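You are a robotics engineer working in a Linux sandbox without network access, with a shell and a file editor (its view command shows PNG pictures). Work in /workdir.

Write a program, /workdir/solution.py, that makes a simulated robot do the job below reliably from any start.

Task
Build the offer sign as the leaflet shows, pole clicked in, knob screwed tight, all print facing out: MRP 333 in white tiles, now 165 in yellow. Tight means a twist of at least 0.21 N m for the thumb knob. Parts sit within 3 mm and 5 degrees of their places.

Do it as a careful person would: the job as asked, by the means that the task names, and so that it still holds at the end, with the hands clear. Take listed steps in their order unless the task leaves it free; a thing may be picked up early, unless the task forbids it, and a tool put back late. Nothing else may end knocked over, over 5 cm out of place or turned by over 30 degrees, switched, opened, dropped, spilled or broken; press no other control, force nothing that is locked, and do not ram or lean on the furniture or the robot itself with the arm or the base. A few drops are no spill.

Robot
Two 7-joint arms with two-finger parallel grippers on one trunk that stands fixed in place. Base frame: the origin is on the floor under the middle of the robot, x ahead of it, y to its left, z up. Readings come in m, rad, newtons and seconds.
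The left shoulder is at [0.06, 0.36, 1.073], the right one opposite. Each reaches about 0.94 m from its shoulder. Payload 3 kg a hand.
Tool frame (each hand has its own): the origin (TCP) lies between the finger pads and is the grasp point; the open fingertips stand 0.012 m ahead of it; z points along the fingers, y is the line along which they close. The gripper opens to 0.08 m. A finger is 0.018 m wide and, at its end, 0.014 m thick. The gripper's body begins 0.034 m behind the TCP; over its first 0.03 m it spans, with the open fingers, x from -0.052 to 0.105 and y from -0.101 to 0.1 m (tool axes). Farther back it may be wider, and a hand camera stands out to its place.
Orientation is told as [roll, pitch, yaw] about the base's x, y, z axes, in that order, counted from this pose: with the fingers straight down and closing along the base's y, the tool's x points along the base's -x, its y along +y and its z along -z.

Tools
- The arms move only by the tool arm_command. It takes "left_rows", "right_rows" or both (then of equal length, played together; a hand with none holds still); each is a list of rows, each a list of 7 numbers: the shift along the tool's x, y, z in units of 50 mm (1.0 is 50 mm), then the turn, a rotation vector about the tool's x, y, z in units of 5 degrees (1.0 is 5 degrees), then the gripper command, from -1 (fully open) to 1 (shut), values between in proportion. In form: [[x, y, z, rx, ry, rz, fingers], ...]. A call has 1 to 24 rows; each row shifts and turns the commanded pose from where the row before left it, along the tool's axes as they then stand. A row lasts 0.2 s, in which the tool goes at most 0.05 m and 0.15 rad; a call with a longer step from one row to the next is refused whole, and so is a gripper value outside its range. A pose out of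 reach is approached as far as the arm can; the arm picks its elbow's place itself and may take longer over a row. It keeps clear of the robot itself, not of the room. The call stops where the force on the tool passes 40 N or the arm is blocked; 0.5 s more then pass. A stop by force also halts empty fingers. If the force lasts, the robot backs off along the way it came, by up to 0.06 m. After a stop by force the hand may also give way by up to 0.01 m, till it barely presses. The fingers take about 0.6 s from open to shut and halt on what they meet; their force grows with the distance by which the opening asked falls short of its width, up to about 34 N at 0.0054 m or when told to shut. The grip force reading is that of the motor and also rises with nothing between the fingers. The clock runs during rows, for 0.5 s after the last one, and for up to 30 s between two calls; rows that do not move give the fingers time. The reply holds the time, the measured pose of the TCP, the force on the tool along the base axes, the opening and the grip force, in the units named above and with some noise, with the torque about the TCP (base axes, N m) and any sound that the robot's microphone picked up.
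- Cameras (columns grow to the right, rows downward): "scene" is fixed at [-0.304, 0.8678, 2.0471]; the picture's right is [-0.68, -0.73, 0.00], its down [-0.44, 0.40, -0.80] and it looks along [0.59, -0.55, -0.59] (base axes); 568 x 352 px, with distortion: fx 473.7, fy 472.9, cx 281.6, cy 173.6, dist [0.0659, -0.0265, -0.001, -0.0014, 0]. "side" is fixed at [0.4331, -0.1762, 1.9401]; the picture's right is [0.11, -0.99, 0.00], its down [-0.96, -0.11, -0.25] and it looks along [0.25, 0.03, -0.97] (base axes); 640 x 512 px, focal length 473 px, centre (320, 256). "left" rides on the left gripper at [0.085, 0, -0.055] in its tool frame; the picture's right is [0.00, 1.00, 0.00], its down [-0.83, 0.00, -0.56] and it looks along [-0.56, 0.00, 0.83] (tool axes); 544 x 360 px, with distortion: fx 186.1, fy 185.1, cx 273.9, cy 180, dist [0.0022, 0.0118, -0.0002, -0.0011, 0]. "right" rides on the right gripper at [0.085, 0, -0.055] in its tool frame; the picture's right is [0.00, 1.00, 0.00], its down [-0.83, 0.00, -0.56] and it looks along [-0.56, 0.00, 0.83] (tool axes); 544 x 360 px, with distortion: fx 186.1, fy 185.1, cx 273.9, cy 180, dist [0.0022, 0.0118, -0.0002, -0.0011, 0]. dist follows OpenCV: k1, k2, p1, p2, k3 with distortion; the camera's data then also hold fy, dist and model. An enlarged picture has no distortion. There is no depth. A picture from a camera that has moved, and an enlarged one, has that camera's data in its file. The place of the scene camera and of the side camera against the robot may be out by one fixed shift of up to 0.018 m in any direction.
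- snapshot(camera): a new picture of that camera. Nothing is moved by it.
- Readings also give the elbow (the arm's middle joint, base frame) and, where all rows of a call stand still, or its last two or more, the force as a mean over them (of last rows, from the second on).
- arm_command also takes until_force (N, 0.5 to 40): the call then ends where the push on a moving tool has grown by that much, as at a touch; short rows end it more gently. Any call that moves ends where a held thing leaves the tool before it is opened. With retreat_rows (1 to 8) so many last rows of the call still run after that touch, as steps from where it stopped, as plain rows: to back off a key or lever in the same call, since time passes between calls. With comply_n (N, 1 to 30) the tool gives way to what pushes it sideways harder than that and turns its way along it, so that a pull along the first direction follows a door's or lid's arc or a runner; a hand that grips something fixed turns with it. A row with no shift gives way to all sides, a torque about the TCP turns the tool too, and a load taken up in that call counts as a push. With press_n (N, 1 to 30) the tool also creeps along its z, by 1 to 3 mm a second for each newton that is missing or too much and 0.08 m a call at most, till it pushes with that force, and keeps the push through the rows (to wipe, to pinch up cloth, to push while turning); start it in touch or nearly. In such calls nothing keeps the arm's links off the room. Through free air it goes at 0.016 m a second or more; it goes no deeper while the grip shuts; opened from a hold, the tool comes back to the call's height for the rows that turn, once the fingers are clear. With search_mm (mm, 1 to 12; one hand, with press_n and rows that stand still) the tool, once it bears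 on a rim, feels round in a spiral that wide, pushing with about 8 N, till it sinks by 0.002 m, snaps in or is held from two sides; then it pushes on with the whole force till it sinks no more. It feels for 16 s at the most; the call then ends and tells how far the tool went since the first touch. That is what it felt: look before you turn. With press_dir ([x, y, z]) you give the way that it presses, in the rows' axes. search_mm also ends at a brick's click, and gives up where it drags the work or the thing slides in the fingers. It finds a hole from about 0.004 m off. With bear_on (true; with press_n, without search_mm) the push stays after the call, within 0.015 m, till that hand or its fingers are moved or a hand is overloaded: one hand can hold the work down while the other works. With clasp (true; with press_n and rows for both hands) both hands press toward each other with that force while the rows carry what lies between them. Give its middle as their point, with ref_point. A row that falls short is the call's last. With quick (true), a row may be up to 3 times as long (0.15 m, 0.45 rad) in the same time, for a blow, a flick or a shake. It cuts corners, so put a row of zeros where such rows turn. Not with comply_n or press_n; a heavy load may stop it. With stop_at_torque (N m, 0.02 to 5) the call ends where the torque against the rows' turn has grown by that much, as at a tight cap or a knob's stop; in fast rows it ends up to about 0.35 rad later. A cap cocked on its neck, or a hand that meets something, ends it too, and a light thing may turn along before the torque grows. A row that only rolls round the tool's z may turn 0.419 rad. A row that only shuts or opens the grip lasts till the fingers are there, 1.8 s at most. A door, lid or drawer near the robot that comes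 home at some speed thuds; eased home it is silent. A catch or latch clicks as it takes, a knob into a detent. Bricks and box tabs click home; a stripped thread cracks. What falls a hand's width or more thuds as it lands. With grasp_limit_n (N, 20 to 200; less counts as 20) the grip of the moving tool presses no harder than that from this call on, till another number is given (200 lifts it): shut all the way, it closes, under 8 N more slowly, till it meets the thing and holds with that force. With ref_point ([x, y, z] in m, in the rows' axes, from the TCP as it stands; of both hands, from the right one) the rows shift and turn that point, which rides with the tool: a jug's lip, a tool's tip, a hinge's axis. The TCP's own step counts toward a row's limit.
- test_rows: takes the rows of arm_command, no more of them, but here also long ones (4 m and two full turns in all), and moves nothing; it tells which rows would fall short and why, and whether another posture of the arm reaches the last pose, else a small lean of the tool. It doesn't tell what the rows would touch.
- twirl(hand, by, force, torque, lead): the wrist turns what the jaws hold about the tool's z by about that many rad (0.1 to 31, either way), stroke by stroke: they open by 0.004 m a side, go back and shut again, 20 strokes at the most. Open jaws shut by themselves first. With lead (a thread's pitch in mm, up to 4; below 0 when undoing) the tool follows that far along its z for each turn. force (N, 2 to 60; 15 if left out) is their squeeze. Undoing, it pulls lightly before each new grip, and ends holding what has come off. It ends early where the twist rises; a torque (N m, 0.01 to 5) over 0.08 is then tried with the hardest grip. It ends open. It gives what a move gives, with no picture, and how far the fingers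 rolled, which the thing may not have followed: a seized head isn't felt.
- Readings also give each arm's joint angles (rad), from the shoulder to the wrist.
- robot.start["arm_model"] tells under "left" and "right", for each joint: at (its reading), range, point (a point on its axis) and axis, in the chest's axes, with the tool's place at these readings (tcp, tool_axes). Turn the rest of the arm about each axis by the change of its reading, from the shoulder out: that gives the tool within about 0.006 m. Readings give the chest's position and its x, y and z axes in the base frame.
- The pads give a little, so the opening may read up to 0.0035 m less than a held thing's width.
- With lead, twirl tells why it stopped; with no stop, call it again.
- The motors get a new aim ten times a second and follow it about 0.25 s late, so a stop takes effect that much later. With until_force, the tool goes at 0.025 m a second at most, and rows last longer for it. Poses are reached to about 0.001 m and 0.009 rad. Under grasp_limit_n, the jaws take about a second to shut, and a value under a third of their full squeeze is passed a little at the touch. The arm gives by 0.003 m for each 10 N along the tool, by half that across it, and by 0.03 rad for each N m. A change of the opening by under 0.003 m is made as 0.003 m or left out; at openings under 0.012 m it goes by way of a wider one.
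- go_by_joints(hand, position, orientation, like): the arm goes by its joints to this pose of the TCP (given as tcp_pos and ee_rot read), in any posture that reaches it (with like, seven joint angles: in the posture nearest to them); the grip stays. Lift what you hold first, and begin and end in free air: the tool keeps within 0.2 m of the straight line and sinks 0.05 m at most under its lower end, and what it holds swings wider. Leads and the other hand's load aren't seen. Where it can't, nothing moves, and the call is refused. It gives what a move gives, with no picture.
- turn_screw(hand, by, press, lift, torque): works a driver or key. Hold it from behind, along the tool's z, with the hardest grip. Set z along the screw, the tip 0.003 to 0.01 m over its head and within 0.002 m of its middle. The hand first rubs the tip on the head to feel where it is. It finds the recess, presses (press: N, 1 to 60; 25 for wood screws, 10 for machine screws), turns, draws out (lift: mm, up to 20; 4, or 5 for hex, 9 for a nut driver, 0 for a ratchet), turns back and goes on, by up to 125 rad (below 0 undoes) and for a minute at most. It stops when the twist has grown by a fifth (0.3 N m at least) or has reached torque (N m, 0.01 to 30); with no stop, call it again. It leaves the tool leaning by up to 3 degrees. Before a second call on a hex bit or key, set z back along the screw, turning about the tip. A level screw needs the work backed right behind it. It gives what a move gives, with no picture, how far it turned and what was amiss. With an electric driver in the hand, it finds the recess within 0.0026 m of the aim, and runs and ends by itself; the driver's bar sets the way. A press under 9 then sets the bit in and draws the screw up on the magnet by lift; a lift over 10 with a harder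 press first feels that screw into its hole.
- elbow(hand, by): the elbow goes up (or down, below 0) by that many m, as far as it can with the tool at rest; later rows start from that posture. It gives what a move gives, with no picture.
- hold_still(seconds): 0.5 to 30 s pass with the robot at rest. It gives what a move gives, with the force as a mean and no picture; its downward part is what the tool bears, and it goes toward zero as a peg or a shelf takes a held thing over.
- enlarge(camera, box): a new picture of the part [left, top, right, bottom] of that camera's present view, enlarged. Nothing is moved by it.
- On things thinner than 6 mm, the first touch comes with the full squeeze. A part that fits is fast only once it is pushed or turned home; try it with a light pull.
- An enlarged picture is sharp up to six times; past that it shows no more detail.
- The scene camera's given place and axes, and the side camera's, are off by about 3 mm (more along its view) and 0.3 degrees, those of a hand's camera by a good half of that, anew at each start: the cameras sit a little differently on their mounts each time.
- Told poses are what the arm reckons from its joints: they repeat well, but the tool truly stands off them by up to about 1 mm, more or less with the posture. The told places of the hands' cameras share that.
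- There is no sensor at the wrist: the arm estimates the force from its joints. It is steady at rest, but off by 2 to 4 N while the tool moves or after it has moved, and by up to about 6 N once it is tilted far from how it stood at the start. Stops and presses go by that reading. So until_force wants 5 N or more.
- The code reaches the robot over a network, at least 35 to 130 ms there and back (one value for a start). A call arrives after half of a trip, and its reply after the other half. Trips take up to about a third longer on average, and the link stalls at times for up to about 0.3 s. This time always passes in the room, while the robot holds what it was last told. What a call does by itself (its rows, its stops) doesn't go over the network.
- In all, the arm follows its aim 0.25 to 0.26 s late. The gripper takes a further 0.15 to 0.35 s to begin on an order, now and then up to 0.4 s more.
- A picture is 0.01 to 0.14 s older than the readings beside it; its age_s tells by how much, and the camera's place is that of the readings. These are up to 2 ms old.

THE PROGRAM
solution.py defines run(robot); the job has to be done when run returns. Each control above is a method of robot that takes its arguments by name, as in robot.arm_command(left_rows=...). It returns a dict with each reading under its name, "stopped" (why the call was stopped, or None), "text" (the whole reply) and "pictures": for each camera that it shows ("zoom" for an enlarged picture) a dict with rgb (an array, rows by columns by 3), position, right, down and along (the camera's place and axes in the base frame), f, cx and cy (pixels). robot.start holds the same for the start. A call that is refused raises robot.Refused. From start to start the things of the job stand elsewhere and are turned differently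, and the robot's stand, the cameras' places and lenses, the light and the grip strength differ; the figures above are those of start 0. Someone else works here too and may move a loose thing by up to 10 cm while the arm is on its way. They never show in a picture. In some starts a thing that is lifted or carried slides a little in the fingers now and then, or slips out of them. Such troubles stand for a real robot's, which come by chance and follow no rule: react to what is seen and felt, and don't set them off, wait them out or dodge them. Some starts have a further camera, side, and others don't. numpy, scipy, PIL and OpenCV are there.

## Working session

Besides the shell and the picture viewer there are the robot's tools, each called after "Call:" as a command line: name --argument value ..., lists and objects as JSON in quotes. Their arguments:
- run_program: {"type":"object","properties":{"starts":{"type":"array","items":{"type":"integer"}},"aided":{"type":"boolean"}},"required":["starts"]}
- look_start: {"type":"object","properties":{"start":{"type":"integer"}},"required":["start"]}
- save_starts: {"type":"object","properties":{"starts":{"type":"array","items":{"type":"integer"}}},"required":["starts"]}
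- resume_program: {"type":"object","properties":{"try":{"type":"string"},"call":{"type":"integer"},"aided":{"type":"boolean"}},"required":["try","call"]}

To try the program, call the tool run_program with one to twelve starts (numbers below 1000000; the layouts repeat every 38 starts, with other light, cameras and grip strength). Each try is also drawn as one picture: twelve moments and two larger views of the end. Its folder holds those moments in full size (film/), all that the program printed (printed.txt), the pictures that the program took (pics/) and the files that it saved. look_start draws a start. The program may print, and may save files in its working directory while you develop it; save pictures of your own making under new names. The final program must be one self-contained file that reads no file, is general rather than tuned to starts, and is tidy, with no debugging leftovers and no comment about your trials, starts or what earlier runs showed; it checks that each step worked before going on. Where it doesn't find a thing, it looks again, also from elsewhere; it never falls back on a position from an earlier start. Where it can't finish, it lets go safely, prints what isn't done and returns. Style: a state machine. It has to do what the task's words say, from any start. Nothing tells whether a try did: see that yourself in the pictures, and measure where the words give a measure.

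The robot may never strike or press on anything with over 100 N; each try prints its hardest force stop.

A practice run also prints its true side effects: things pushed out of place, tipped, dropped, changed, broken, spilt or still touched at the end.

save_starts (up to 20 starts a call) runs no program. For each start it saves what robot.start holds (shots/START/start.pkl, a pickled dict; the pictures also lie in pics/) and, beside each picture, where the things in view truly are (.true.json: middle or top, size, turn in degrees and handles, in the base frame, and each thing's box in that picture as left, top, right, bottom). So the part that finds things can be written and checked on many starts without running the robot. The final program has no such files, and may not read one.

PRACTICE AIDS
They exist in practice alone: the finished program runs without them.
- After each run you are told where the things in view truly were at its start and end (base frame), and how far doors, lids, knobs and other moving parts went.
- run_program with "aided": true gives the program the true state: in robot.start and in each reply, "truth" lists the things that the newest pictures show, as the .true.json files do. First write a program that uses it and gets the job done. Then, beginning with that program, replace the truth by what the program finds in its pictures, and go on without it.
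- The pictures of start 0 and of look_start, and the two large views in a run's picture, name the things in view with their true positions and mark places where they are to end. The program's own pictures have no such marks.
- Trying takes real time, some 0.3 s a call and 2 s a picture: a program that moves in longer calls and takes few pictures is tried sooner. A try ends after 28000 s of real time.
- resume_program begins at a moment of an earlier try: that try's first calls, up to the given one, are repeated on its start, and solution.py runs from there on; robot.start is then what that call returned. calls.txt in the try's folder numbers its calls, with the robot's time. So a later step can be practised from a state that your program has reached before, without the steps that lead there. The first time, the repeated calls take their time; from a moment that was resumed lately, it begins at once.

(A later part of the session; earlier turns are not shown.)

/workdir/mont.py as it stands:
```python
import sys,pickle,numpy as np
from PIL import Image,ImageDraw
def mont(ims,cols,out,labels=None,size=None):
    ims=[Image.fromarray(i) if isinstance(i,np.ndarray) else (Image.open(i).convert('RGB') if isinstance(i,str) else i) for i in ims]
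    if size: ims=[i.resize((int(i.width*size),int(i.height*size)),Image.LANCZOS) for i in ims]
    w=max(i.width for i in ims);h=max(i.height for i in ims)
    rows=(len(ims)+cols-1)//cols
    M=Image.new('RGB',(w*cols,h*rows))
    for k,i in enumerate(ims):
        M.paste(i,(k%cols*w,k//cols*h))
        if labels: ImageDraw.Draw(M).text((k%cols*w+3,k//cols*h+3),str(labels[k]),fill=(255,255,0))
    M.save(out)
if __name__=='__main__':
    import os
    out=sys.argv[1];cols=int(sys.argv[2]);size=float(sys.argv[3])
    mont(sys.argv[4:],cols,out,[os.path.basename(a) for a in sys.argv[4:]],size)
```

View /workdir/start0/pics/000_scene.png

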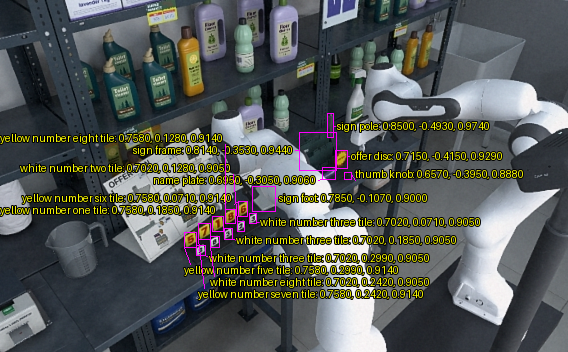

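```bash
cd /workdir && ls runs | tail -20 && cat runs/029_start37/log.txt | cut -c1-170
```

```text
020_start37
021_start37
022_start37
023_start37
024_start37
025_start37
026_start37
027_start14
027_start18
027_start20
027_start30
027_start5
027_start9
028_start0
028_start1
028_start37
029_start0
029_start1
029_start2
029_start37
#0 0s/0s calibrate 
#4 0s/2s survey 
      o001 find tile rack 0.62 [580.4 235.4 876.0] h0.1 t0.0  7s
      o002 find parts holder 0.43 [621.9 -325.3 876.0] h-0.1 t0.0  4s
      o003 find foot 0.44 [649.1 -71.9 875.7] h2.8 t0.0  err [ 1.2  1.  -0.1] h-0 tilt0 17s
      o004 find frame 0.48 [697.6 -304.0 884.0] h0.3 t0.0  err [ 2.9 -1.2  0.5] h0 tilt0 32s
#10 4s/66s search tile rack
      o005 find tile rack 0.51 [580.3 235.7 876.0] h0.1 t0.0  2s
      o006 find tile rack 0.56 [580.2 235.5 876.0] h0.2 t0.0  1s
      look_for tile rack True 0.60 
#16 40s/88s read_tiles 
      o007 fit white tile 0.71 moved [ 0.2  0.2 -0.1] 0.3deg  err [-0.   0.6  0.8] h0 tilt0 
      o008 fit white tile 0.67 moved [ 0.  -0.   0.1] 0.3deg  err [0.  0.4 0.9] h0 tilt0 
      o009 fit white tile 0.77 moved [-0.2 -0.2  0.3] 0.1deg  err [-0.1  0.3  1.1] h0 tilt0 
      o010 fit white tile 0.67 moved [-0.1 -0.3  0. ] 0.3deg  err [0.3 0.2 0.9] h-0 tilt0 
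      o011 fit white tile 0.75 moved [-0.1 -0.3 -0.1] 0.2deg  err [0.4 0.1 0.7] h0 tilt0 
      o012 fit yellow tile 0.60 moved [-0.1 -0.1 -0.5] 0.8deg  err [-0.3  0.5  0.3] h-1 tilt0 
      o013 fit yellow tile 0.70 moved [-0.6 -0.4 -0.2] 0.5deg  err [-0.6  0.2  0.6] h1 tilt0 
      o014 fit yellow tile 0.80 moved [-1.  -0.1  0. ] 0.2deg  err [-0.8  0.5  0.8] h0 tilt0 
      o015 fit yellow tile 0.72 moved [-0.7  0.1  0. ] 0.5deg  err [-0.4  0.7  0.9] h-0 tilt0 
      o016 fit yellow tile 0.68 moved [-0.1 -0.3 -0.2] 0.2deg  err [0.5 0.3 0.6] h0 tilt0 
#19 43s/90s search parts holder
      o017 find parts holder 0.41 [621.6 -325.0 876.0] h0.1 t0.0  err [ 1.6 -0.   0. ] h0 tilt0 1s
      o018 find parts holder 0.46 [621.5 -325.3 876.0] h0.0 t0.0  err [ 1.5 -0.3  0. ] h0 tilt0 1s
      look_for parts holder True 0.49  err [ 1.2 -0.2  0.4] h-0 tilt0
#26 51s/99s search foot
      o019 find foot 0.60 [650.1 -73.3 875.7] h2.7 t0.0  err [ 2.1 -0.2 -0.1] h-0 tilt0 3s
      o020 find foot 0.61 [648.8 -73.4 875.7] h2.7 t0.0  err [ 0.9 -0.4 -0.1] h-0 tilt0 1s
      look_for foot True 0.62  err [ 0.8 -0.3  0.6] h-0 tilt0
#31 58s/108s search frame
      o021 find frame 0.44 [697.2 -304.2 884.0] h-0.1 t0.0  err [ 2.5 -1.2  0.5] h-0 tilt0 5s
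      o022 find frame 0.57 [695.4 -302.8 884.0] h0.1 t0.0  err [0.7 0.1 0.5] h0 tilt0 3s
      look_for frame True 0.66  err [0.4 0.2 1.6] h0 tilt0
#36 68s/124s plan_pull 
      o023 find knob 0.60 [523.3 -523.6 876.0] h-0.0 t0.0  err [ 1.3 -0.6  0. ] h73 tilt0 3s
      o024 find knob 0.74 [523.0 -523.5 876.0] h3.0 t0.0  err [ 1.  -0.5  0. ] h76 tilt0 2s
      look_for knob True 0.78  err [ 0.9 -0.5  0.3] h76 tilt0
#41 77s/136s approach right pole  lean 0 cost 0.00 -> foot
      o025 fit pole 0.72 moved [-0.5  0.  -0. ] 0.6deg  err [ 0.7 -0.2  0.9] h0 tilt0 
      o026 fit pole 0.62 moved [1.1 0.1 0. ] 0.2deg  err [ 1.8 -0.1  0.9] h0 tilt0 
#46 86s/141s grasp 
      gap 16.0
#52 93s/147s carry 
#53 97s/152s align 
      o027 held pole 0.75/0.77 moved [-0.6  0.2 -0.5] 0.7deg  err [ 1.8 -0.2 -0.3] h-0 tilt1
      o028 fit foot 0.60 moved [-0.3 -0.1 -0.1] 0.0deg  err [ 0.6 -0.4  0.5] h-0 tilt0 
#61 103s/159s insert 
      height 0.8 [-1.5 -1.   7.5]
#62 107s/164s click 
       right arm_command #63 ['heard: snap'] [-4.5, -4.1, 28.0] 0.016
      press 30 {} [ 0.  -0.4 -1.2] ["right joints allow a turn about the tool's z of: [1.745, -4.538]", 'heard: snap']
#65 111s/169s release 
#67 114s/171s verify 
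      o029 fit pole 0.74 moved [ 0.7 -0.1 -1.1] 0.8deg  err [ 1.2 -0.5 -1.3] h-0 tilt0 
      misfit 0.7 -1.1 0.8
#68 114s/171s approach right frame  lean 0 cost 0.00 -> pole
      o030 fit frame 0.59 moved [-2.3 -0.6 -0.4] 0.3deg  err [-1.9 -0.4  1.2] h0 tilt0 
      o031 fit frame 0.57 moved [ 0.3  0.1 -0. ] 0.2deg  err [-1.6 -0.3  1.2] h0 tilt0 
#74 125s/179s grasp 
      gap 23.5
#79 131s/185s carry 
#80 136s/191s align 
      o032 held frame 0.67/0.67 moved [ 1.9  0.2 -0.2] 0.2deg  err [-1.7 -0.5  0.5] h-0 tilt0
      o033 fit pole 0.85 moved [-3.3 -0.7 -0. ] 0.2deg  err [-2.8 -1.1 -0.2] h-0 tilt0 
#88 141s/200s insert 
       right arm_command #89 ['stopped in row 12 (right hand): touch; the commanded pose no'] [-1.2, -0.1, -0.5] 0.0235
       right arm_command #90 ['stopped in row 10 (right hand): it sank and bears again, or '] [-1.3, 0.1, 0.2] 0.0235
      press 9 {'search_mm': 4} [  2.1   0.6 -43.2] ["right joints allow a turn about the tool's z of: [4.887, -1.047]", 'the right tool went since the first touch: [0.001
      height -0.1 [-1.3  0.1  0.2]
#90 149s/214s release 
#92 152s/216s verify 
      o034 fit frame 0.58 moved [ 1.   0.4 -0.1] 0.7deg  err [-1.5 -0.1  1.1] h-0 tilt1 
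      misfit 1.1 -0.1 0.7
#93 152s/217s approach right knob  lean 0 cost 0.00 -> frame
      o035 fit knob 0.75 moved [-0.3  0.1  0.1] 0.0deg  err [ 0.6 -0.4  0.4] h76 tilt0 
      o036 fit knob 0.68 moved [-0.1 -0.2  0.1] 0.0deg  err [ 0.6 -0.6  0.4] h76 tilt0 
#99 164s/225s grasp 
      gap 26.7
#107 172s/231s carry 
#108 177s/237s align 
      o037 held knob 0.75/0.75 moved [ 0.1 -0.1  0.1] 0.1deg  err [ 0.5 -0.1  0.4] h76 tilt0
      o038 fit frame 0.57 moved [3.3 0.6 0. ] 1.2deg  err [0.7 0.2 1.3] h-0 tilt1 
#115 182s/244s insert 
      height 5.4 [ 1.  -0.3  6.8]
#116 183s/247s release 
#119 187s/250s tighten 
      o039 fit frame 0.47 moved [-0.5  1.1 -1.1] 0.4deg  err [0.2 1.3 0.2] h-0 tilt1 
      o040 fit knob 0.75 moved [ 0.6 -0.3  3.6] 0.0deg  err [-0.6  0.6  0.4] h77 tilt0 
       right twirl #130 ['fingers rolled: 18.151'] [-1.0, 0.5, -0.3] 0.0432
       right twirl #131 ['fingers rolled: 15.708'] [-1.5, 0.4, 0.4] 0.0428
       right twirl #132 ['fingers rolled: 3.648', 'stopped: the twist at the wrist rose to the torque asked for'] [-0.3, -0.1, 0.5] 0.042
       right twirl #133 ['fingers rolled: 0.017', 'stopped: the twist at the wrist rose to the torque asked for'] [-0.6, -0.3, 0.6] 0.0418
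       right twirl #134 ['fingers rolled: 0.035', 'stopped: the twist at the wrist rose to the torque asked for'] [-0.7, 0.2, -0.8] 0.0418
#136 386s/506s verify 
      o041 fit knob 0.77 moved [-0.3 -0.4  0.5] 0.7deg  err [-1.5  0.4  0.6] h93 tilt0 
      misfit 0.5 0.5 0.7
#137 386s/506s approach left yellow tile 1 lean 28 cost 0.02 -> frame
      o042 fit yellow tile 0.80 moved [ 0.4 -0.1  0.1] 0.2deg  err [-0.4  0.4  1. ] h0 tilt0 
      o043 fit yellow tile 0.81 moved [ 0.2 -0.4 -0.1] 0.2deg  err [-0.2 -0.   0.9] h0 tilt0 
#144 396s/515s grasp 
      gap 39.0
#152 405s/523s carry 
#153 410s/530s align 
      o044 held yellow tile 0.81/0.82 moved [-0.  -0.1  0.1] 0.6deg  err [-0.4  0.5 -0.1] h-0 tilt0
      o045 fit frame 0.53 moved [-1.1 -0.3  0.5] 0.8deg  err [ 0.1  1.  -0.3] h-0 tilt0 
#161 415s/539s insert 
      height 8.9 [1.5 0.9 1.3]
#162 417s/542s release 
#164 420s/545s press_home 
#170 428s/553s verify 
      o046 fit yellow tile 0.88 moved [-0.2 -0.1  0.6] 0.7deg  err [-0.2 -0.2  0.2] h-0 tilt0 
      misfit 0.2 0.6 0.7
#171 428s/554s approach left yellow tile 6 lean 0 cost 0.50 -> tile rack
      o047 fit yellow tile 0.83 moved [-0.6 -0.1  0.6] 0.8deg  err [-0.1  0.3  1.2] h-0 tilt0 
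      o048 fit yellow tile 0.74 moved [-0.3  0.2  0.1] 0.1deg  err [-0.4  0.5  1.3] h-0 tilt0 
#178 438s/561s grasp 
      gap 3.5
#183 443s/567s carry 
#184 446s/571s align 
      o049 held yellow tile 0.60/0.59 moved [ 0.3 -0.5 -0.3] 1.4deg  err [ 0.7 -1.1  0.5] h1 tilt1
      o050 fit tile rack 0.38 moved [ 0.2 -1.  -0.4] 0.2deg  err [ 0.4 -0.5  0.7] h0 tilt0 
#188 448s/575s insert 
       left arm_command #189 ['stopped in row 10 (left hand): touch; the commanded pose now'] [0.9, -1.4, 0.9] 0.0035
      height 0.8 [ 0.9 -1.4  0.9]
#189 451s/579s release 
#191 454s/582s approach left yellow tile 6 lean 28 cost 0.02 -> frame
      o051 fit yellow tile 0.82 moved [-1.2  0.5  0.2] 0.5deg  err [-0.8  0.  -0.4] h0 tilt0 
      o052 fit yellow tile 0.82 moved [ 0.5 -0.3  0.3] 0.2deg  err [-0.4 -0.3 -0. ] h0 tilt0 
#197 461s/588s grasp 
      gap 39.0
#205 470s/595s carry 
#206 474s/601s align 
      o053 held yellow tile 0.81/0.82 moved [ 0.1 -0.1 -0.2] 0.9deg  err [-0.4 -0.   0.1] h1 tilt1
      o054 fit frame 0.44 moved [ 0.3 -0.3 -0.2] 0.7deg  err [ 0.4  0.8 -0.5] h-1 tilt0 
#214 480s/608s insert 
      height 8.9 [1.6 0.  0.6]
#215 481s/610s release 
#217 484s/613s press_home 
#223 492s/619s verify 
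      o055 fit yellow tile 0.87 moved [-1.7 -0.   0.1] 1.3deg  err [-0.3  0.1 -0.4] h-0 tilt3 
      misfit 1.7 0.1 1.3
#224 492s/619s approach left yellow tile 5 lean 28 cost 0.02 -> frame
      o056 fit yellow tile 0.83 moved [-0.4  0.8  0.5] 0.7deg  err [-0.1  0.2  0.5] h-0 tilt0 
      o057 fit yellow tile 0.82 moved [0.2 0.  0.3] 0.2deg  err [0.1 0.3 0.8] h-0 tilt0 
#229 498s/624s grasp 
      gap 39.0
#237 506s/631s carry 
#238 512s/638s align 
      o058 held yellow tile 0.79/0.79 moved [-0.1 -0.   0.2] 0.7deg  err [-0.1  0.3  0.6] h0 tilt0
      o059 fit frame 0.35 moved [-0.7 -0.3  0.4] 1.4deg  err [-0.3  0.5 -0.1] h-0 tilt0 
#246 517s/645s insert 
      height 10.1 [ 1.5 -0.7  2.8]
#247 519s/647s release 
#249 521s/650s press_home 
#255 529s/658s verify 
      o060 fit yellow tile 0.86 moved [ 0.5 -0.5  1.1] 2.0deg  err [0.1 0.4 0.4] h-0 tilt0 
      misfit 0.8 1.1 2.0
#256 529s/659s approach left white tile 3 lean 28 cost 0.02 -> frame
      o061 fit white tile 0.87 moved [-1.1  0.6  0.6] 0.5deg  err [-0.5  0.2  1. ] h0 tilt0 
      o062 fit white tile 0.78 moved [0.1 0.  0.1] 0.1deg  err [-0.4  0.2  1.1] h0 tilt0 
#262 536s/665s grasp 
      gap 29.0
#270 544s/671s carry 
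#271 549s/676s align 
      o063 held white tile 0.79/0.79 moved [ 0.2 -0.  -0. ] 0.5deg  err [-0.4  0.4  0.2] h-0 tilt1
      o064 fit frame 0.47 moved [-1.  -0.8  0.7] 1.3deg  err [-1.4 -0.3  0.5] h-0 tilt0 
#279 554s/683s insert 
      height 8.7 [ 2.  -0.5  0.2]
#280 556s/685s release 
#282 559s/689s press_home 
#288 566s/695s verify 
      o065 fit white tile 0.83 moved [ 0.9  0.7 -0.1] 0.9deg  err [-0.5 -0.5  0.4] h-0 tilt0 
      misfit 1.1 -0.1 0.9
#289 566s/696s approach left white tile 3 lean 28 cost 0.02 -> frame
      o066 fit white tile 0.86 moved [-1.   1.2  0.8] 0.5deg  err [-0.7  0.4  1.1] h0 tilt0 
      o067 fit white tile 0.83 moved [ 0.1 -0.3  0. ] 0.1deg  err [-0.6  0.2  1.1] h0 tilt0 
#294 571s/700s grasp 
      gap 29.0
#302 579s/706s carry 
#303 584s/712s align 
      o068 held white tile 0.81/0.82 moved [ 0.3  0.  -0.3] 0.8deg  err [-0.1  0.2  0.3] h-0 tilt1
      o069 fit frame 0.50 moved [ 0.3  1.1 -0.1] 0.6deg  err [-1.1  0.7  0.4] h0 tilt0 
#311 589s/719s insert 
      height 8.0 [3.2 0.9 2.6]
#312 591s/722s release 
#314 593s/725s press_home 
#319 600s/731s verify 
      o070 fit white tile 0.86 moved [0.2 0.2 0. ] 0.7deg  err [-0.7  0.2  0.4] h-0 tilt0 
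      misfit 0.3 0.0 0.7
#320 600s/731s approach left white tile 3 lean 28 cost 0.01 -> frame
      o071 fit white tile 0.86 moved [-0.8  0.9  0.5] 0.4deg  err [-0.6  0.2  1.3] h-0 tilt0 
      o072 fit white tile 0.81 moved [0.1 0.2 0. ] 0.0deg  err [-0.5  0.4  1.3] h-0 tilt0 
#325 606s/736s grasp 
      gap 29.0
#333 613s/742s carry 
#334 619s/749s align 
      o073 held white tile 0.74/0.75 moved [ 0.2 -0.1 -0.4] 1.1deg  err [ 0.3 -0.2  0.6] h-0 tilt1
      o074 fit frame 0.42 moved [ 1.4 -0.1 -0.5] 0.6deg  err [ 0.4  0.6 -0.1] h-0 tilt0 
#342 624s/756s insert 
      height 9.4 [2.6 0.3 1.1]
#343 626s/758s release 
#345 629s/761s press_home 
#351 637s/769s verify 
      o075 fit white tile 0.88 moved [-0.8  0.3  0.4] 0.4deg  err [-1.   0.5  0.3] h-0 tilt1 
      misfit 0.9 0.4 0.4
#352 637s/769s approach right name plate  lean 0 cost 0.00 -> frame
      o076 fit name plate 0.75 moved [-1.8  0.7  0.5] 0.2deg  err [-0.6  0.5  1.4] h0 tilt0 
      o077 fit name plate 0.71 moved [-0.2 -0.2  0.1] 0.0deg  err [-0.8  0.4  1.5] h0 tilt0 
#358 648s/777s grasp 
      gap 3.5
#366 656s/783s carry 
#367 659s/787s align 
      o078 held name plate 0.50/0.49 moved [-0.2 -0.4 -0.5] 0.5deg  err [-0.5  0.7  0.6] h-0 tilt0
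      o079 fit frame 0.49 moved [-0.6  0.7 -0. ] 0.3deg  err [-0.2  1.3 -0.1] h-0 tilt0 
#371 662s/791s insert 
      height 1.1 [-1.8 -0.3  9. ]
#372 664s/796s release 
#375 668s/800s verify 
      o080 fit name plate 0.58 moved [-0.  -0.7  2.8] 0.3deg  err [-0.8  0.1  2. ] h-0 tilt0 
   SETBACK the name plate does not sit home 
#376 668s/801s recover 
#378 671s/802s press_home 
#383 677s/807s verify 
      o081 fit name plate 0.59 moved [ 0.4 -0.7  2.4] 0.4deg  err [-0.4  0.1  1.6] h-0 tilt0 
      misfit 0.8 2.4 0.4
#384 677s/808s approach right disc  lean 0 cost 0.00 -> frame
      o082 fit disc 0.45 moved [2.5 0.6 0. ] 0.3deg  err [3.7 0.5 0.9] h-0 tilt0 
      o083 fit disc 0.42 moved [-0.7  1.4  0.3] 1.1deg  err [3.  1.9 1.2] h1 tilt0 FAILED
   SETBACK the disc is not where it was 
#388 683s/812s recover 
#392 687s/815s search parts holder
      o084 find parts holder 0.37 [619.9 -326.9 876.0] h-0.9 t0.0  err [-0.1 -1.9  0. ] h-1 tilt0 1s
      o085 find parts holder 0.42 [618.7 -325.5 876.0] h0.1 t0.0  err [-1.3 -0.5  0. ] h0 tilt0 1s
      look_for parts holder True 0.38  err [-1.1 -0.7  0. ] h0 tilt0
#398 694s/823s approach right disc  lean 0 cost 0.01 -> frame
      o086 fit disc 0.45 moved [2.2 0.4 0. ] 0.4deg  err [3.6 0.4 0.5] h-0 tilt0 
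      o087 fit disc 0.44 moved [0.1 0.  0. ] 0.4deg  err [3.6 0.4 0.5] h-0 tilt0 
#402 701s/827s grasp 
      gap 4.3
#410 709s/833s carry 
#411 713s/838s align 
      o088 held disc 0.52/0.51 moved [-0.6  0.   0.3] 0.5deg  err [-1.4  0.6  1. ] h1 tilt0
      o089 fit frame 0.39 moved [-0.3  0.   0.1] 0.2deg  err [-0.5  1.3 -0. ] h-0 tilt0 
#419 718s/845s insert 
      height 0.8 [-1.4 -2.8  8.1]
#420 721s/851s release 
#423 725s/855s verify 
      o090 fit disc 0.51 moved [ 1.8 -0.5  1.6] 0.8deg  err [0.1 0.6 1.2] h-1 tilt1 
      misfit 1.9 1.6 0.8
#424 725s/856s inspect 
      o091 fit frame 0.56 moved [1.6 0.2 1. ] 1.7deg  err [1.1 1.5 1. ] h-2 tilt0 
      o092 fit yellow tile 0.90 moved [-1.  -1.5  1.6] 1.4deg  err [-0.5  0.4  2.3] h-1 tilt0 
      o093 fit yellow tile 0.89 moved [ 0.5 -0.6  0.9] 1.8deg  err [0.  0.5 2.4] h-1 tilt0 
      o094 fit yellow tile 0.89 moved [ 2.2 -1.7 -0.7] 1.7deg  err [0.8 0.7 1.5] h-0 tilt0 
   SETBACK the yellow tile does not sit home 
#429 730s/861s recover 
#431 733s/862s press_home 
   SETBACK the right arm has no free way 
#431 733s/865s recover 
#433 738s/868s press_home 
   SETBACK the right arm has no free way 
#433 738s/870s recover 
#435 743s/873s press_home 
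   SETBACK the right arm has no free way 
#435 743s/876s recover 
#437 747s/878s press_home 
   SETBACK the right arm has no free way 
#437 747s/881s recover 
#439 752s/884s press_home 
   SETBACK the right arm has no free way 
#439 752s/886s recover 
#441 757s/889s press_home 
   SETBACK the right arm has no free way 
#441 757s/892s recover 
#443 762s/895s press_home 
   SETBACK the right arm has no free way 
#443 762s/897s recover 
#445 767s/900s press_home 
   SETBACK the right arm has no free way 
#445 767s/903s recover 
#447 772s/906s give_up 
#447 772s/906s finish 
```

```bash
cd /workdir && cat runs/029_start1/log.txt | cut -c1-170 | head -70; ls runs/029_start1 | head -80
```

```text
#0 0s/0s calibrate 
#4 0s/2s survey 
      o001 find tile rack 0.48 [680.0 235.1 876.0] h-0.1 t0.0  7s
      o002 find parts holder 0.39 [717.3 -306.8 876.0] h-2.8 t0.0  6s
      o003 find foot 0.52 [803.3 -45.9 875.7] h-0.8 t0.0  err [ 2.3  0.7 -0.1] h0 tilt0 24s
      o004 find frame 0.58 [792.3 -288.3 884.0] h-2.6 t0.0  err [0.6 0.1 0.5] h0 tilt0 33s
#10 4s/76s search tile rack
      o005 find tile rack 0.47 [679.3 235.0 876.0] h-0.1 t0.0  2s
      o006 find tile rack 0.53 [679.2 234.9 876.0] h0.0 t0.0  1s
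      look_for tile rack True 0.60 
#16 40s/99s read_tiles 
      o007 fit white tile 0.77 moved [-0.1 -0.1 -0.1] 0.4deg  err [-0.8 -0.3  0.1] h0 tilt0 
      o008 fit white tile 0.72 moved [-0.1  0.2 -0. ] 0.3deg  err [-0.7  0.   0.2] h0 tilt0 
      o009 fit white tile 0.79 moved [-0.4  0.2  0.4] 0.1deg  err [-0.9  0.1  0.6] h0 tilt0 
      o010 fit white tile 0.76 moved [-0.2  0.2  0. ] 0.3deg  err [-0.6  0.1  0.2] h-0 tilt0 
      o011 fit white tile 0.80 moved [-0.1  0.5 -0.1] 0.4deg  err [-0.5  0.3  0.1] h-0 tilt0 
      o012 fit yellow tile 0.59 moved [-1.6 -1.7 -0.1] 0.8deg  err [-2.3 -1.8  0.1] h1 tilt0 
      o013 fit yellow tile 0.67 moved [-1.1 -0.4 -0.3] 0.7deg  err [-1.6 -0.5 -0.1] h1 tilt0 
      o014 fit yellow tile 0.80 moved [-1.8  0.1  0. ] 0.2deg  err [-2.3  0.   0.2] h0 tilt0 
      o015 fit yellow tile 0.80 moved [-0.4  0.3  0.1] 0.8deg  err [-0.9  0.2  0.3] h-1 tilt0 
      o016 fit yellow tile 0.55 moved [-0.9  1.  -0.2] 0.6deg  err [-1.3  0.9 -0. ] h-1 tilt0 
      o017 fit white tile 0.67 moved [-0.2 -0.3 -0.2] 0.1deg  err [-1.  -0.5 -0.1] h0 tilt0 
      o018 fit white tile 0.72 moved [-0.3 -0.4  0.1] 0.6deg  err [-1.  -0.4  0.2] h1 tilt0 
      o019 fit white tile 0.84 moved [-1.2 -0.5  0.5] 0.4deg  err [-2.1 -0.4  1.1] h-0 tilt0 
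      o020 fit white tile 0.76 moved [-0.4 -0.3  0.1] 0.4deg  err [-1.  -0.2  0.3] h-1 tilt0 
      o021 fit white tile 0.75 moved [-0.2 -0.6  0. ] 0.3deg  err [-0.7 -0.2  0.1] h-1 tilt0 
      o022 fit yellow tile 0.62 moved [-0.2 -0.  -0.1] 0.1deg  err [-2.5 -1.8  0. ] h1 tilt0 
      o023 fit yellow tile 0.61 moved [ 0.6  0.2 -0.4] 0.1deg  err [-1.  -0.3 -0.6] h1 tilt0 
      o024 fit yellow tile 0.71 moved [-0.7 -0.2  0.2] 0.3deg  err [-3.1 -0.2  0.4] h0 tilt0 
      o025 fit yellow tile 0.66 moved [-0.8 -0.  -0.4] 0.3deg  err [-1.7  0.2 -0.1] h-1 tilt0 
      o026 fit yellow tile 0.54 moved [ 0.1 -0.6  0.1] 0.4deg  err [-1.1  0.2  0. ] h-0 tilt0 
      o027 fit white tile 0.76 moved [0.4 0.5 0. ] 0.2deg  err [-0.6 -0.  -0.1] h1 tilt0 
      o028 fit white tile 0.72 moved [ 0.4  0.5 -0. ] 0.2deg  err [-0.5  0.1  0.2] h1 tilt0 
      o029 fit white tile 0.82 moved [1.  0.4 0.3] 0.2deg  err [-1.1  0.   1.4] h-0 tilt0 
      o030 fit white tile 0.72 moved [ 0.5  0.2 -0. ] 0.1deg  err [-0.5  0.   0.3] h-1 tilt0 
      o031 fit white tile 0.79 moved [ 0.4  0.3 -0.1] 0.1deg  err [-0.4  0.1  0. ] h-1 tilt0 
      o032 fit yellow tile 0.58 moved [ 0.9  1.1 -0.1] 0.8deg  err [-1.7 -0.8 -0.1] h-0 tilt0 
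      o033 fit yellow tile 0.74 moved [0.5 0.3 0.3] 0.6deg  err [-0.5 -0.  -0.2] h1 tilt0 
      o034 fit yellow tile 0.84 moved [1.5 0.1 0.6] 0.4deg  err [-1.5 -0.   1. ] h0 tilt0 
      o035 fit yellow tile 0.76 moved [ 0.7 -0.1  0.3] 0.3deg  err [-0.9  0.1  0.2] h-1 tilt0 
      o036 fit yellow tile 0.77 moved [ 0.6 -0.2 -0. ] 0.2deg  err [-0.5  0.   0. ] h-0 tilt0 
   SETBACK a digit is missing from the rack 
#25 47s/106s recover 
#27 49s/108s search tile rack
      o037 find tile rack 0.49 [679.5 234.7 876.0] h0.1 t0.0  2s
      o038 find tile rack 0.59 [679.1 234.7 876.0] h0.1 t0.0  2s
      look_for tile rack True 0.64 
#32 53s/115s search parts holder
      o039 find parts holder 0.42 [717.0 -307.2 876.0] h-2.7 t0.0  err [ 1.  -0.2  0. ] h0 tilt0 2s
      o040 find parts holder 0.52 [716.6 -307.3 876.0] h-2.7 t0.0  err [ 0.6 -0.3  0. ] h0 tilt0 1s
      look_for parts holder True 0.54  err [ 0.5 -0.2  0.5] h0 tilt0
#39 63s/126s search foot
      o041 find foot 0.64 [803.2 -46.2 875.7] h-0.7 t0.0  err [ 2.2  0.3 -0.1] h0 tilt0 3s
      o042 find foot 0.61 [802.1 -46.5 875.7] h-0.7 t0.0  err [ 1.1 -0.  -0.1] h0 tilt0 2s
      look_for foot True 0.62  err [ 1.1 -0.1 -0.1] h0 tilt0
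#44 71s/135s search frame
      o043 find frame 0.49 [793.0 -289.0 884.0] h-2.7 t0.0  err [ 1.3 -0.5  0.5] h0 tilt0 5s
      o044 find frame 0.60 [792.1 -289.1 884.0] h-2.8 t0.0  err [ 0.4 -0.6  0.5] h0 tilt0 3s
      look_for frame True 0.67  err [ 0.1 -0.5  1.1] h0 tilt0
#49 81s/151s plan_pull 
      o045 find knob 0.25 [714.1 -351.0 912.0] h-9.0 t180.0  err [-198.9   49.    12. ] h-74 tilt0 3s
      o046 find knob 0.22 [715.4 -347.7 912.0] h3.0 t180.0  err [-197.6   52.3   12. ] h-62 tilt0 1s
      o047 find knob 0.46 [913.6 -401.3 876.0] h-9.0 t0.0  err [ 0.6 -1.3  0. ] h-74 tilt0 3s
      o048 find knob 0.82 [914.1 -401.0 876.0] h9.0 t0.0  err [ 1.1 -1.   0. ] h-56 tilt0 1s
      look_for knob True 0.83  err [ 0.8 -0.9  0. ] h-56 tilt0
calls.txt
film
film.png
find01.pkl
find02.pkl
find03.pkl
find04.pkl
log.txt
o001_find_tile_rack.jpg
o002_find_parts_holder.jpg
o003_find_foot.jpg
o004_find_frame.jpg
o005_find_tile_rack.jpg
o006_find_tile_rack.jpg
o007_white_tile.jpg
o008_white_tile.jpg
o009_white_tile.jpg
o010_white_tile.jpg
o011_white_tile.jpg
o012_yellow_tile.jpg
o013_yellow_tile.jpg
o014_yellow_tile.jpg
o015_yellow_tile.jpg
o016_yellow_tile.jpg
o017_white_tile.jpg
o018_white_tile.jpg
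o019_white_tile.jpg
o020_white_tile.jpg
o021_white_tile.jpg
o022_yellow_tile.jpg
o023_yellow_tile.jpg
o024_yellow_tile.jpg
o025_yellow_tile.jpg
o026_yellow_tile.jpg
o027_white_tile.jpg
o028_white_tile.jpg
o029_white_tile.jpg
o030_white_tile.jpg
o031_white_tile.jpg
o032_yellow_tile.jpg
o033_yellow_tile.jpg
o034_yellow_tile.jpg
o035_yellow_tile.jpg
o036_yellow_tile.jpg
o037_find_tile_rack.jpg
o038_find_tile_rack.jpg
o039_find_parts_holder.jpg
o040_find_parts_holder.jpg
o041_find_foot.jpg
o042_find_foot.jpg
o043_find_frame.jpg
o044_find_frame.jpg
o045_find_knob.jpg
o046_find_knob.jpg
o047_find_knob.jpg
o048_find_knob.jpg
pics
printed.txt
solution.py
state0004.pkl
state0010.pkl
state0027.pkl
state0032.pkl
state0039.pkl
state0044.pkl
state0049.pkl
```

```bash
cd /workdir && cd runs/029_start1 && python3 ../../mont.py ../../v/a.png 3 1 o012*.jpg o022*.jpg o032*.jpg o007*.jpg o017*.jpg o027*.jpg; cd ../..; ls runs/029_start1/pics | head -40; cat runs/029_start0/log.txt | cut -c1-200 | sed -n 28,120p
```

```text
000_left.json
000_left.png
000_right.json
000_right.png
000_scene.json
000_scene.png
000_side.json
000_side.png
001_zoom.json
001_zoom.png
002_zoom.json
002_zoom.png
003_zoom.json
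003_zoom.png
004_zoom.json
004_zoom.png
006_zoom.json
006_zoom.png
007_zoom.json
007_zoom.png
009_zoom.json
009_zoom.png
010_zoom.json
010_zoom.png
014_zoom.json
014_zoom.png
016_zoom.json
016_zoom.png
017_zoom.json
017_zoom.png
020_zoom.json
020_zoom.png
021_zoom.json
021_zoom.png
023_zoom.json
023_zoom.png
024_zoom.json
024_zoom.png
027_zoom.json
027_zoom.png
      o020 find foot 0.57 [827.6 -113.0 875.7] h-10.6 t0.0  err [ 1.3  1.8 -0.1] h0 tilt0 1s
      look_for foot True 0.62  err [-0.2  1.2  0.4] h1 tilt0
#31 61s/120s search frame
      o021 find frame 0.47 [846.1 -353.6 884.0] h0.1 t0.0  err [ 1.4 -0.6  0.5] h0 tilt0 5s
      o022 find frame 0.54 [845.0 -352.4 884.0] h0.1 t0.0  err [0.3 0.6 0.5] h0 tilt0 2s
      look_for frame True 0.63  err [-0.1  0.7  1.5] h0 tilt0
#36 71s/134s plan_pull 
      o023 find knob 0.63 [657.4 -394.3 876.0] h9.0 t0.0  err [0.4 0.7 0. ] h-36 tilt0 4s
      o024 find knob 0.69 [657.9 -395.3 876.0] h9.0 t0.0  err [ 0.9 -0.3  0. ] h-36 tilt0 1s
      look_for knob True 0.72  err [ 0.3 -0.2  0.2] h-36 tilt0
#41 80s/147s approach right foot  lean 10 cost 0.21 -> station
      o025 fit foot 0.59 moved [ 0.2 -0.2  0.2] 0.0deg  err [-0.   1.   0.6] h1 tilt0 
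      o026 fit foot 0.58 moved [ 0.2  0.1 -0.1] 0.1deg  err [0.2 1.1 0.5] h1 tilt0 
#46 89s/152s grasp 
      gap 24.8
#50 93s/156s drag [-48.   0.   0.]
      o027 fit foot 0.60 moved [ 7.  -1.4  0.3] 0.2deg  err [1.2 0.3 0.8] h0 tilt0 
#54 99s/162s approach right pole  lean 20 cost 0.22 -> foot
      o028 fit pole 0.68 moved [ 1.   0.  -0.6] 0.2deg  err [1.5 0.4 0.5] h0 tilt0 
      o029 fit pole 0.72 moved [ 0.6 -0.  -0.1] 0.2deg  err [2.1 0.4 0.4] h0 tilt0 
#59 106s/167s grasp 
      gap 16.0
#65 114s/174s carry 
#66 118s/179s align 
      o030 held pole 0.73/0.75 moved [-0.4  0.2  0.5] 0.2deg  err [2.2 0.5 0.6] h-0 tilt0
      o031 fit foot 0.59 moved [-0.6  0.2 -0.2] 0.1deg  err [0.7 0.5 0.6] h0 tilt0 
#74 124s/186s insert 
      height 1.1 [-0.9 -0.9  9.5]
#75 128s/191s click 
       right arm_command #76 ['heard: snap'] [-0.4, -1.8, 29.6] 0.016
      press 30 {} [ 0.2  0.  -1.3] ["right joints allow a turn about the tool's z of: [1.92, -4.538]", 'heard: snap']
#78 132s/196s release 
#80 134s/198s verify 
      o032 fit pole 0.77 moved [ 0.7 -0.5 -0.4] 0.7deg  err [ 0.7  0.3 -0.5] h-1 tilt0 
      misfit 0.9 -0.4 0.7
#81 134s/199s approach right frame  lean 17 cost 0.19 -> pole
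      o033 fit frame 0.66 moved [ 1.7 -2.3 -0.2] 0.3deg  err [ 1.6 -1.6  1.2] h0 tilt0 
      o034 fit frame 0.65 moved [-0.4  0.4 -0.6] 0.2deg  err [ 1.2 -1.2  0.6] h0 tilt0 
#87 146s/206s grasp 
      gap 23.6
#95 154s/214s carry 
#96 158s/221s align 
      o035 held frame 0.58/0.58 moved [-1.1  0.4  0.9] 0.4deg  err [ 1.4 -1.7  1.5] h0 tilt0
      o036 fit pole 0.77 moved [ 0.3 -2.7  0. ] 0.1deg  err [ 0.3 -1.9 -0.1] h-1 tilt0 
#104 164s/231s insert 
      height -0.0 [0.  3.9 6.2]
#106 171s/243s release 
#109 175s/246s verify 
      o037 fit frame 0.51 moved [ 0.7 -0.6  0.1] 0.8deg  err [ 0.7 -1.8  1.5] h-0 tilt1 
      misfit 1.0 0.1 0.8
#110 175s/247s approach right knob  lean 10 cost 0.11 -> frame
      o038 fit knob 0.74 moved [-0.2  0.2  0.2] 0.0deg  err [0.2 0.  0.4] h-36 tilt0 
      o039 fit knob 0.64 moved [ 0.4 -0.1  0.2] 0.0deg  err [ 0.6 -0.   0.6] h-36 tilt0 
#116 186s/255s grasp 
      gap 27.2
#121 192s/260s carry 
#122 197s/266s align 
      o040 held knob 0.63/0.63 moved [-0.3 -0.   0.2] 0.3deg  err [-0.5  0.9  0.3] h-37 tilt0
      o041 fit frame 0.55 moved [-0.5  1.1 -0.2] 1.2deg  err [-0.5 -0.1  1.2] h-0 tilt1 
#130 203s/273s insert 
       right arm_command #131 ['stopped in row 5 (right hand): touch; the commanded pose now'] [0.6, 0.9, 2.3] 0.0268
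      press 9 {'search_mm': 4} [ 8.7 -3.3 -0.4] ["right joints allow a turn about the tool's z of: [2.094, -4.014]", 'the right tool went since the first touch: [0.0088, -0.0032, -0.0002]']
   SETBACK the knob did not go in height 7.0
#133 222s/311s recover 
#137 226s/319s carry 
#139 228s/322s align 
      o042 held knob 0.30/0.74 moved [ 1.6  0.3 -2.3] 10.0deg  err [0.3 0.4 0.7] h-44 tilt10
      o043 fit frame 0.17 moved [1.6 0.6 1.3] 1.2deg  err [-11.9   1.5 -11.5] h-8 tilt11 FAILED
   SETBACK the frame is not where it was 
#141 228s/324s recover 
#143 230s/330s search foot
      find foot nothing
      find foot nothing
      find foot nothing
      o044 find foot 0.06 [577.2 -76.4 875.7] h-174.0 t0.0  err [-79.1  97.   -4.1] h-162 tilt2 4s
      o045 find foot 0.17 [567.7 37.4 875.7] h-179.7 t0.0  err [-88.3 206.6  -4.1] h-168 tilt2 3s
      o046 find foot 0.18 [524.1 16.3 875.7] h179.5 t0.0  err [-131.9  184.9   -4.1] h-169 tilt2 1s
      o047 find foot 0.10 [802.3 -111.1 875.7] h-51.8 t0.0  err [78.4 90.9 -4.1] h-40 tilt2 3s
      find foot nothing
      find foot nothing
      find foot nothing
      o048 find foot 0.24 [750.6 -134.1 875.7] h-9.9 t0.0  err [11.2 42.2 -4.1] h2 tilt2 3s
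      find foot nothing
   SETBACK no camera can be brought there 
#172 310s/476s recover 
#174 314s/480s search foot
      o049 find foot 0.05 [566.8 -90.1 875.7] h-158.7 t0.0  err [-92.1  94.2  -4.1] h-147 tilt2 3s
      find foot nothing
      find foot nothing
      o050 find foot 0.06 [576.8 -78.8 875.7] h-174.1 t0.0  err [-79.4  94.5  -4.1] h-162 tilt2 4s
      o051 find foot 0.19 [568.6 35.3 875.7] h179.3 t0.0  err [-87.4 203.8  -4.1] h-169 tilt2 3s
      o052 find foot 0.17 [525.5 10.7 875.7] h179.4 t0.0  err [-130.5  179.3   -4.1] h-169 tilt2 1s
      o053 find foot 0.16 [810.6 -140.6 875.7] h-15.0 t0.0  err [72.1 39.3 -4.1] h-3 tilt2 3s
```

View /workdir/v/a.png

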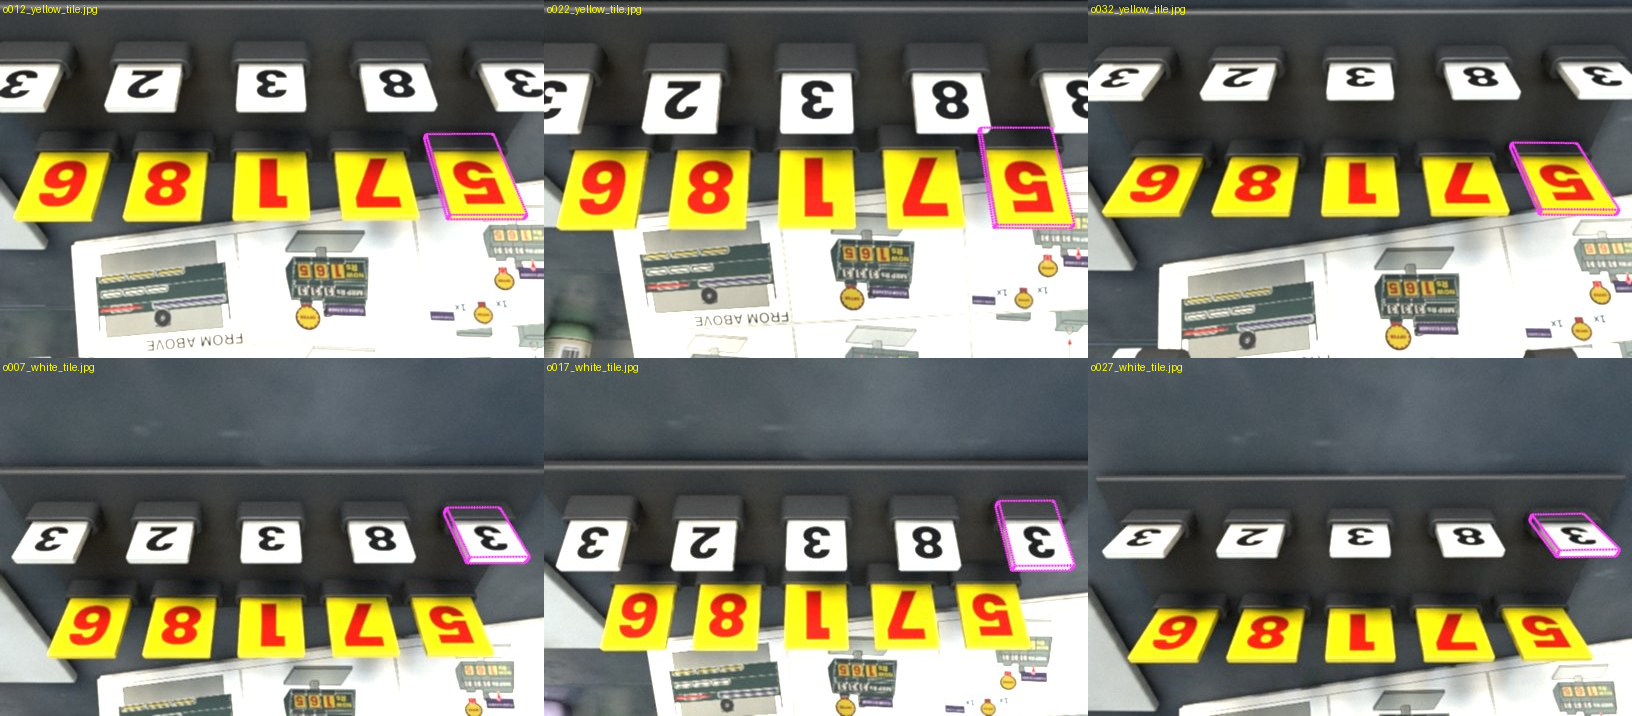

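```bash
cd /workdir && cat dev/core.py dev/finds.py; cat runs/029_start1/pics/016_zoom.json; cat runs/029_start1/calls.txt | sed -n 10,30p | cut -c1-200
```

```text
# loads the src modules into one namespace for offline work
import glob,json,pickle,os
from PIL import Image,ImageDraw
for _f in sorted(glob.glob('/workdir/src/*.py')):
    exec(compile(open(_f).read(),_f,'exec'),globals())
np.set_printoptions(precision=2,suppress=True,linewidth=160)
def cam_of(c):
    T=np.eye(4); T[:3,:3]=Rotation.from_matrix(np.array([c['right'],c['down'],c['along']]).T).as_matrix(); T[:3,3]=c['position']; return T
def loadv(path,C=np.eye(4),**kw):
    path=path.replace('.png','');c=json.load(open(path+'.json'))
    return View(np.array(Image.open(path+'.png').convert('RGB')),cam_of(c)@C,c['f'],(c['cx'],c['cy']),**kw)
def overlay(view,items,k=2,gain=1.0):
    im=cv2.resize(np.clip(view.rgb*float(gain),0,255).astype(np.uint8),None,fx=k,fy=k,interpolation=cv2.INTER_CUBIC)
    for shape,pose in items:
        p,t=shape.outline(pose,view.eye); s=view.sees(p,items)
        for u in view.project(p[s])[0]:
            cv2.circle(im,tuple(int(round(((x+0.5)*k-0.5)*16)) for x in u),int(8*k),(255,60,255),-1,cv2.LINE_AA,4)
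    return im
def tool_of(r,h):
    T=np.eye(4); T[:3,:3]=Rotation.from_euler('xyz',r[h+'_ee_rot']).as_matrix()@np.diag([-1.,1,-1]); T[:3,3]=r[h+'_tcp_pos']; return T
def mount_of(start,h):
    d=pickle.load(open(f'/workdir/shots/{start}/start.pkl','rb'))
    return invert(tool_of(d,h))@cam_of(d['pictures'][h])
def rectify(view,pose,axis,level,us,vs,k=8,gain=1.0,grid=10):
    """picture of the plane coordinate[axis]=level of the pose; us,vs ranges in mm; second axis points up"""
    U,V=np.meshgrid(np.arange(us[0],us[1],1/k),np.arange(vs[1],vs[0],-1/k))
    p=np.insert(np.stack([U,V],-1),axis,level,axis=2)*MM
    px=view.project(carry(pose,p))[0].astype(np.float32)
    im=cv2.remap(np.clip(view.rgb*float(gain),0,255).astype(np.uint8),px,None,cv2.INTER_CUBIC)
    if grid:
        for u in range(int(math.ceil(us[0]/grid))*grid,int(us[1]),grid):
            for v in range(int(math.ceil(vs[0]/grid))*grid,int(vs[1]),grid): cv2.circle(im,(int((u-us[0])*k),int((vs[1]-v)*k)),1,(255,0,255),-1)
            cv2.putText(im,str(u),(int((u-us[0])*k)-8,10),0,.35,(255,255,0))
        for v in range(int(math.ceil(vs[0]/grid))*grid,int(vs[1]),grid): cv2.putText(im,str(v),(0,int((vs[1]-v)*k)+3),0,.35,(255,255,0))
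    return im
def use(name):
    exec(compile(open(f'/workdir/dev/{name}.py').read().split('\nif __name__')[0],name,'exec'),globals())
exec(open('/workdir/dev/core.py').read())
def load_find(f):
    d=pickle.load(open(f,'rb')); w=World(); shapes={t.name:t.shape for t in w.things}
    views=[View(rgb,cam,fo,c,[(finger_shape(80),tool)],white) for rgb,cam,fo,c,white,tool in d['views']]
    others=[(shapes[n],p) for n,p in d['others']]
    return d,views,others
{"position": [0.5562, 0.2337, 1.1191], "right": [0.0012, 1.0, 0.0016], "down": [0.7175, -0.002, 0.6965], "along": [0.6965, 0.0003, -0.7175], "f": 345.7, "cx": 271.0, "cy": 281.7, "age_s": 0.026}10 3.7 s enlarge
11 36.3 s arm_command
12 37.8 s arm_command
13 37.9 s enlarge
14 40.3 s arm_command
15 40.3 s enlarge
16 41.3 s enlarge
17 42.8 s arm_command
18 42.9 s enlarge
19 43.1 s enlarge
20 44.5 s arm_command
21 44.6 s enlarge
22 44.9 s enlarge
23 46.7 s arm_command
24 46.8 s enlarge
25 47.0 s enlarge
26 48.2 s hold_still
27 49.3 s hold_still
28 50.2 s arm_command
29 50.2 s enlarge
30 52.7 s arm_command
```

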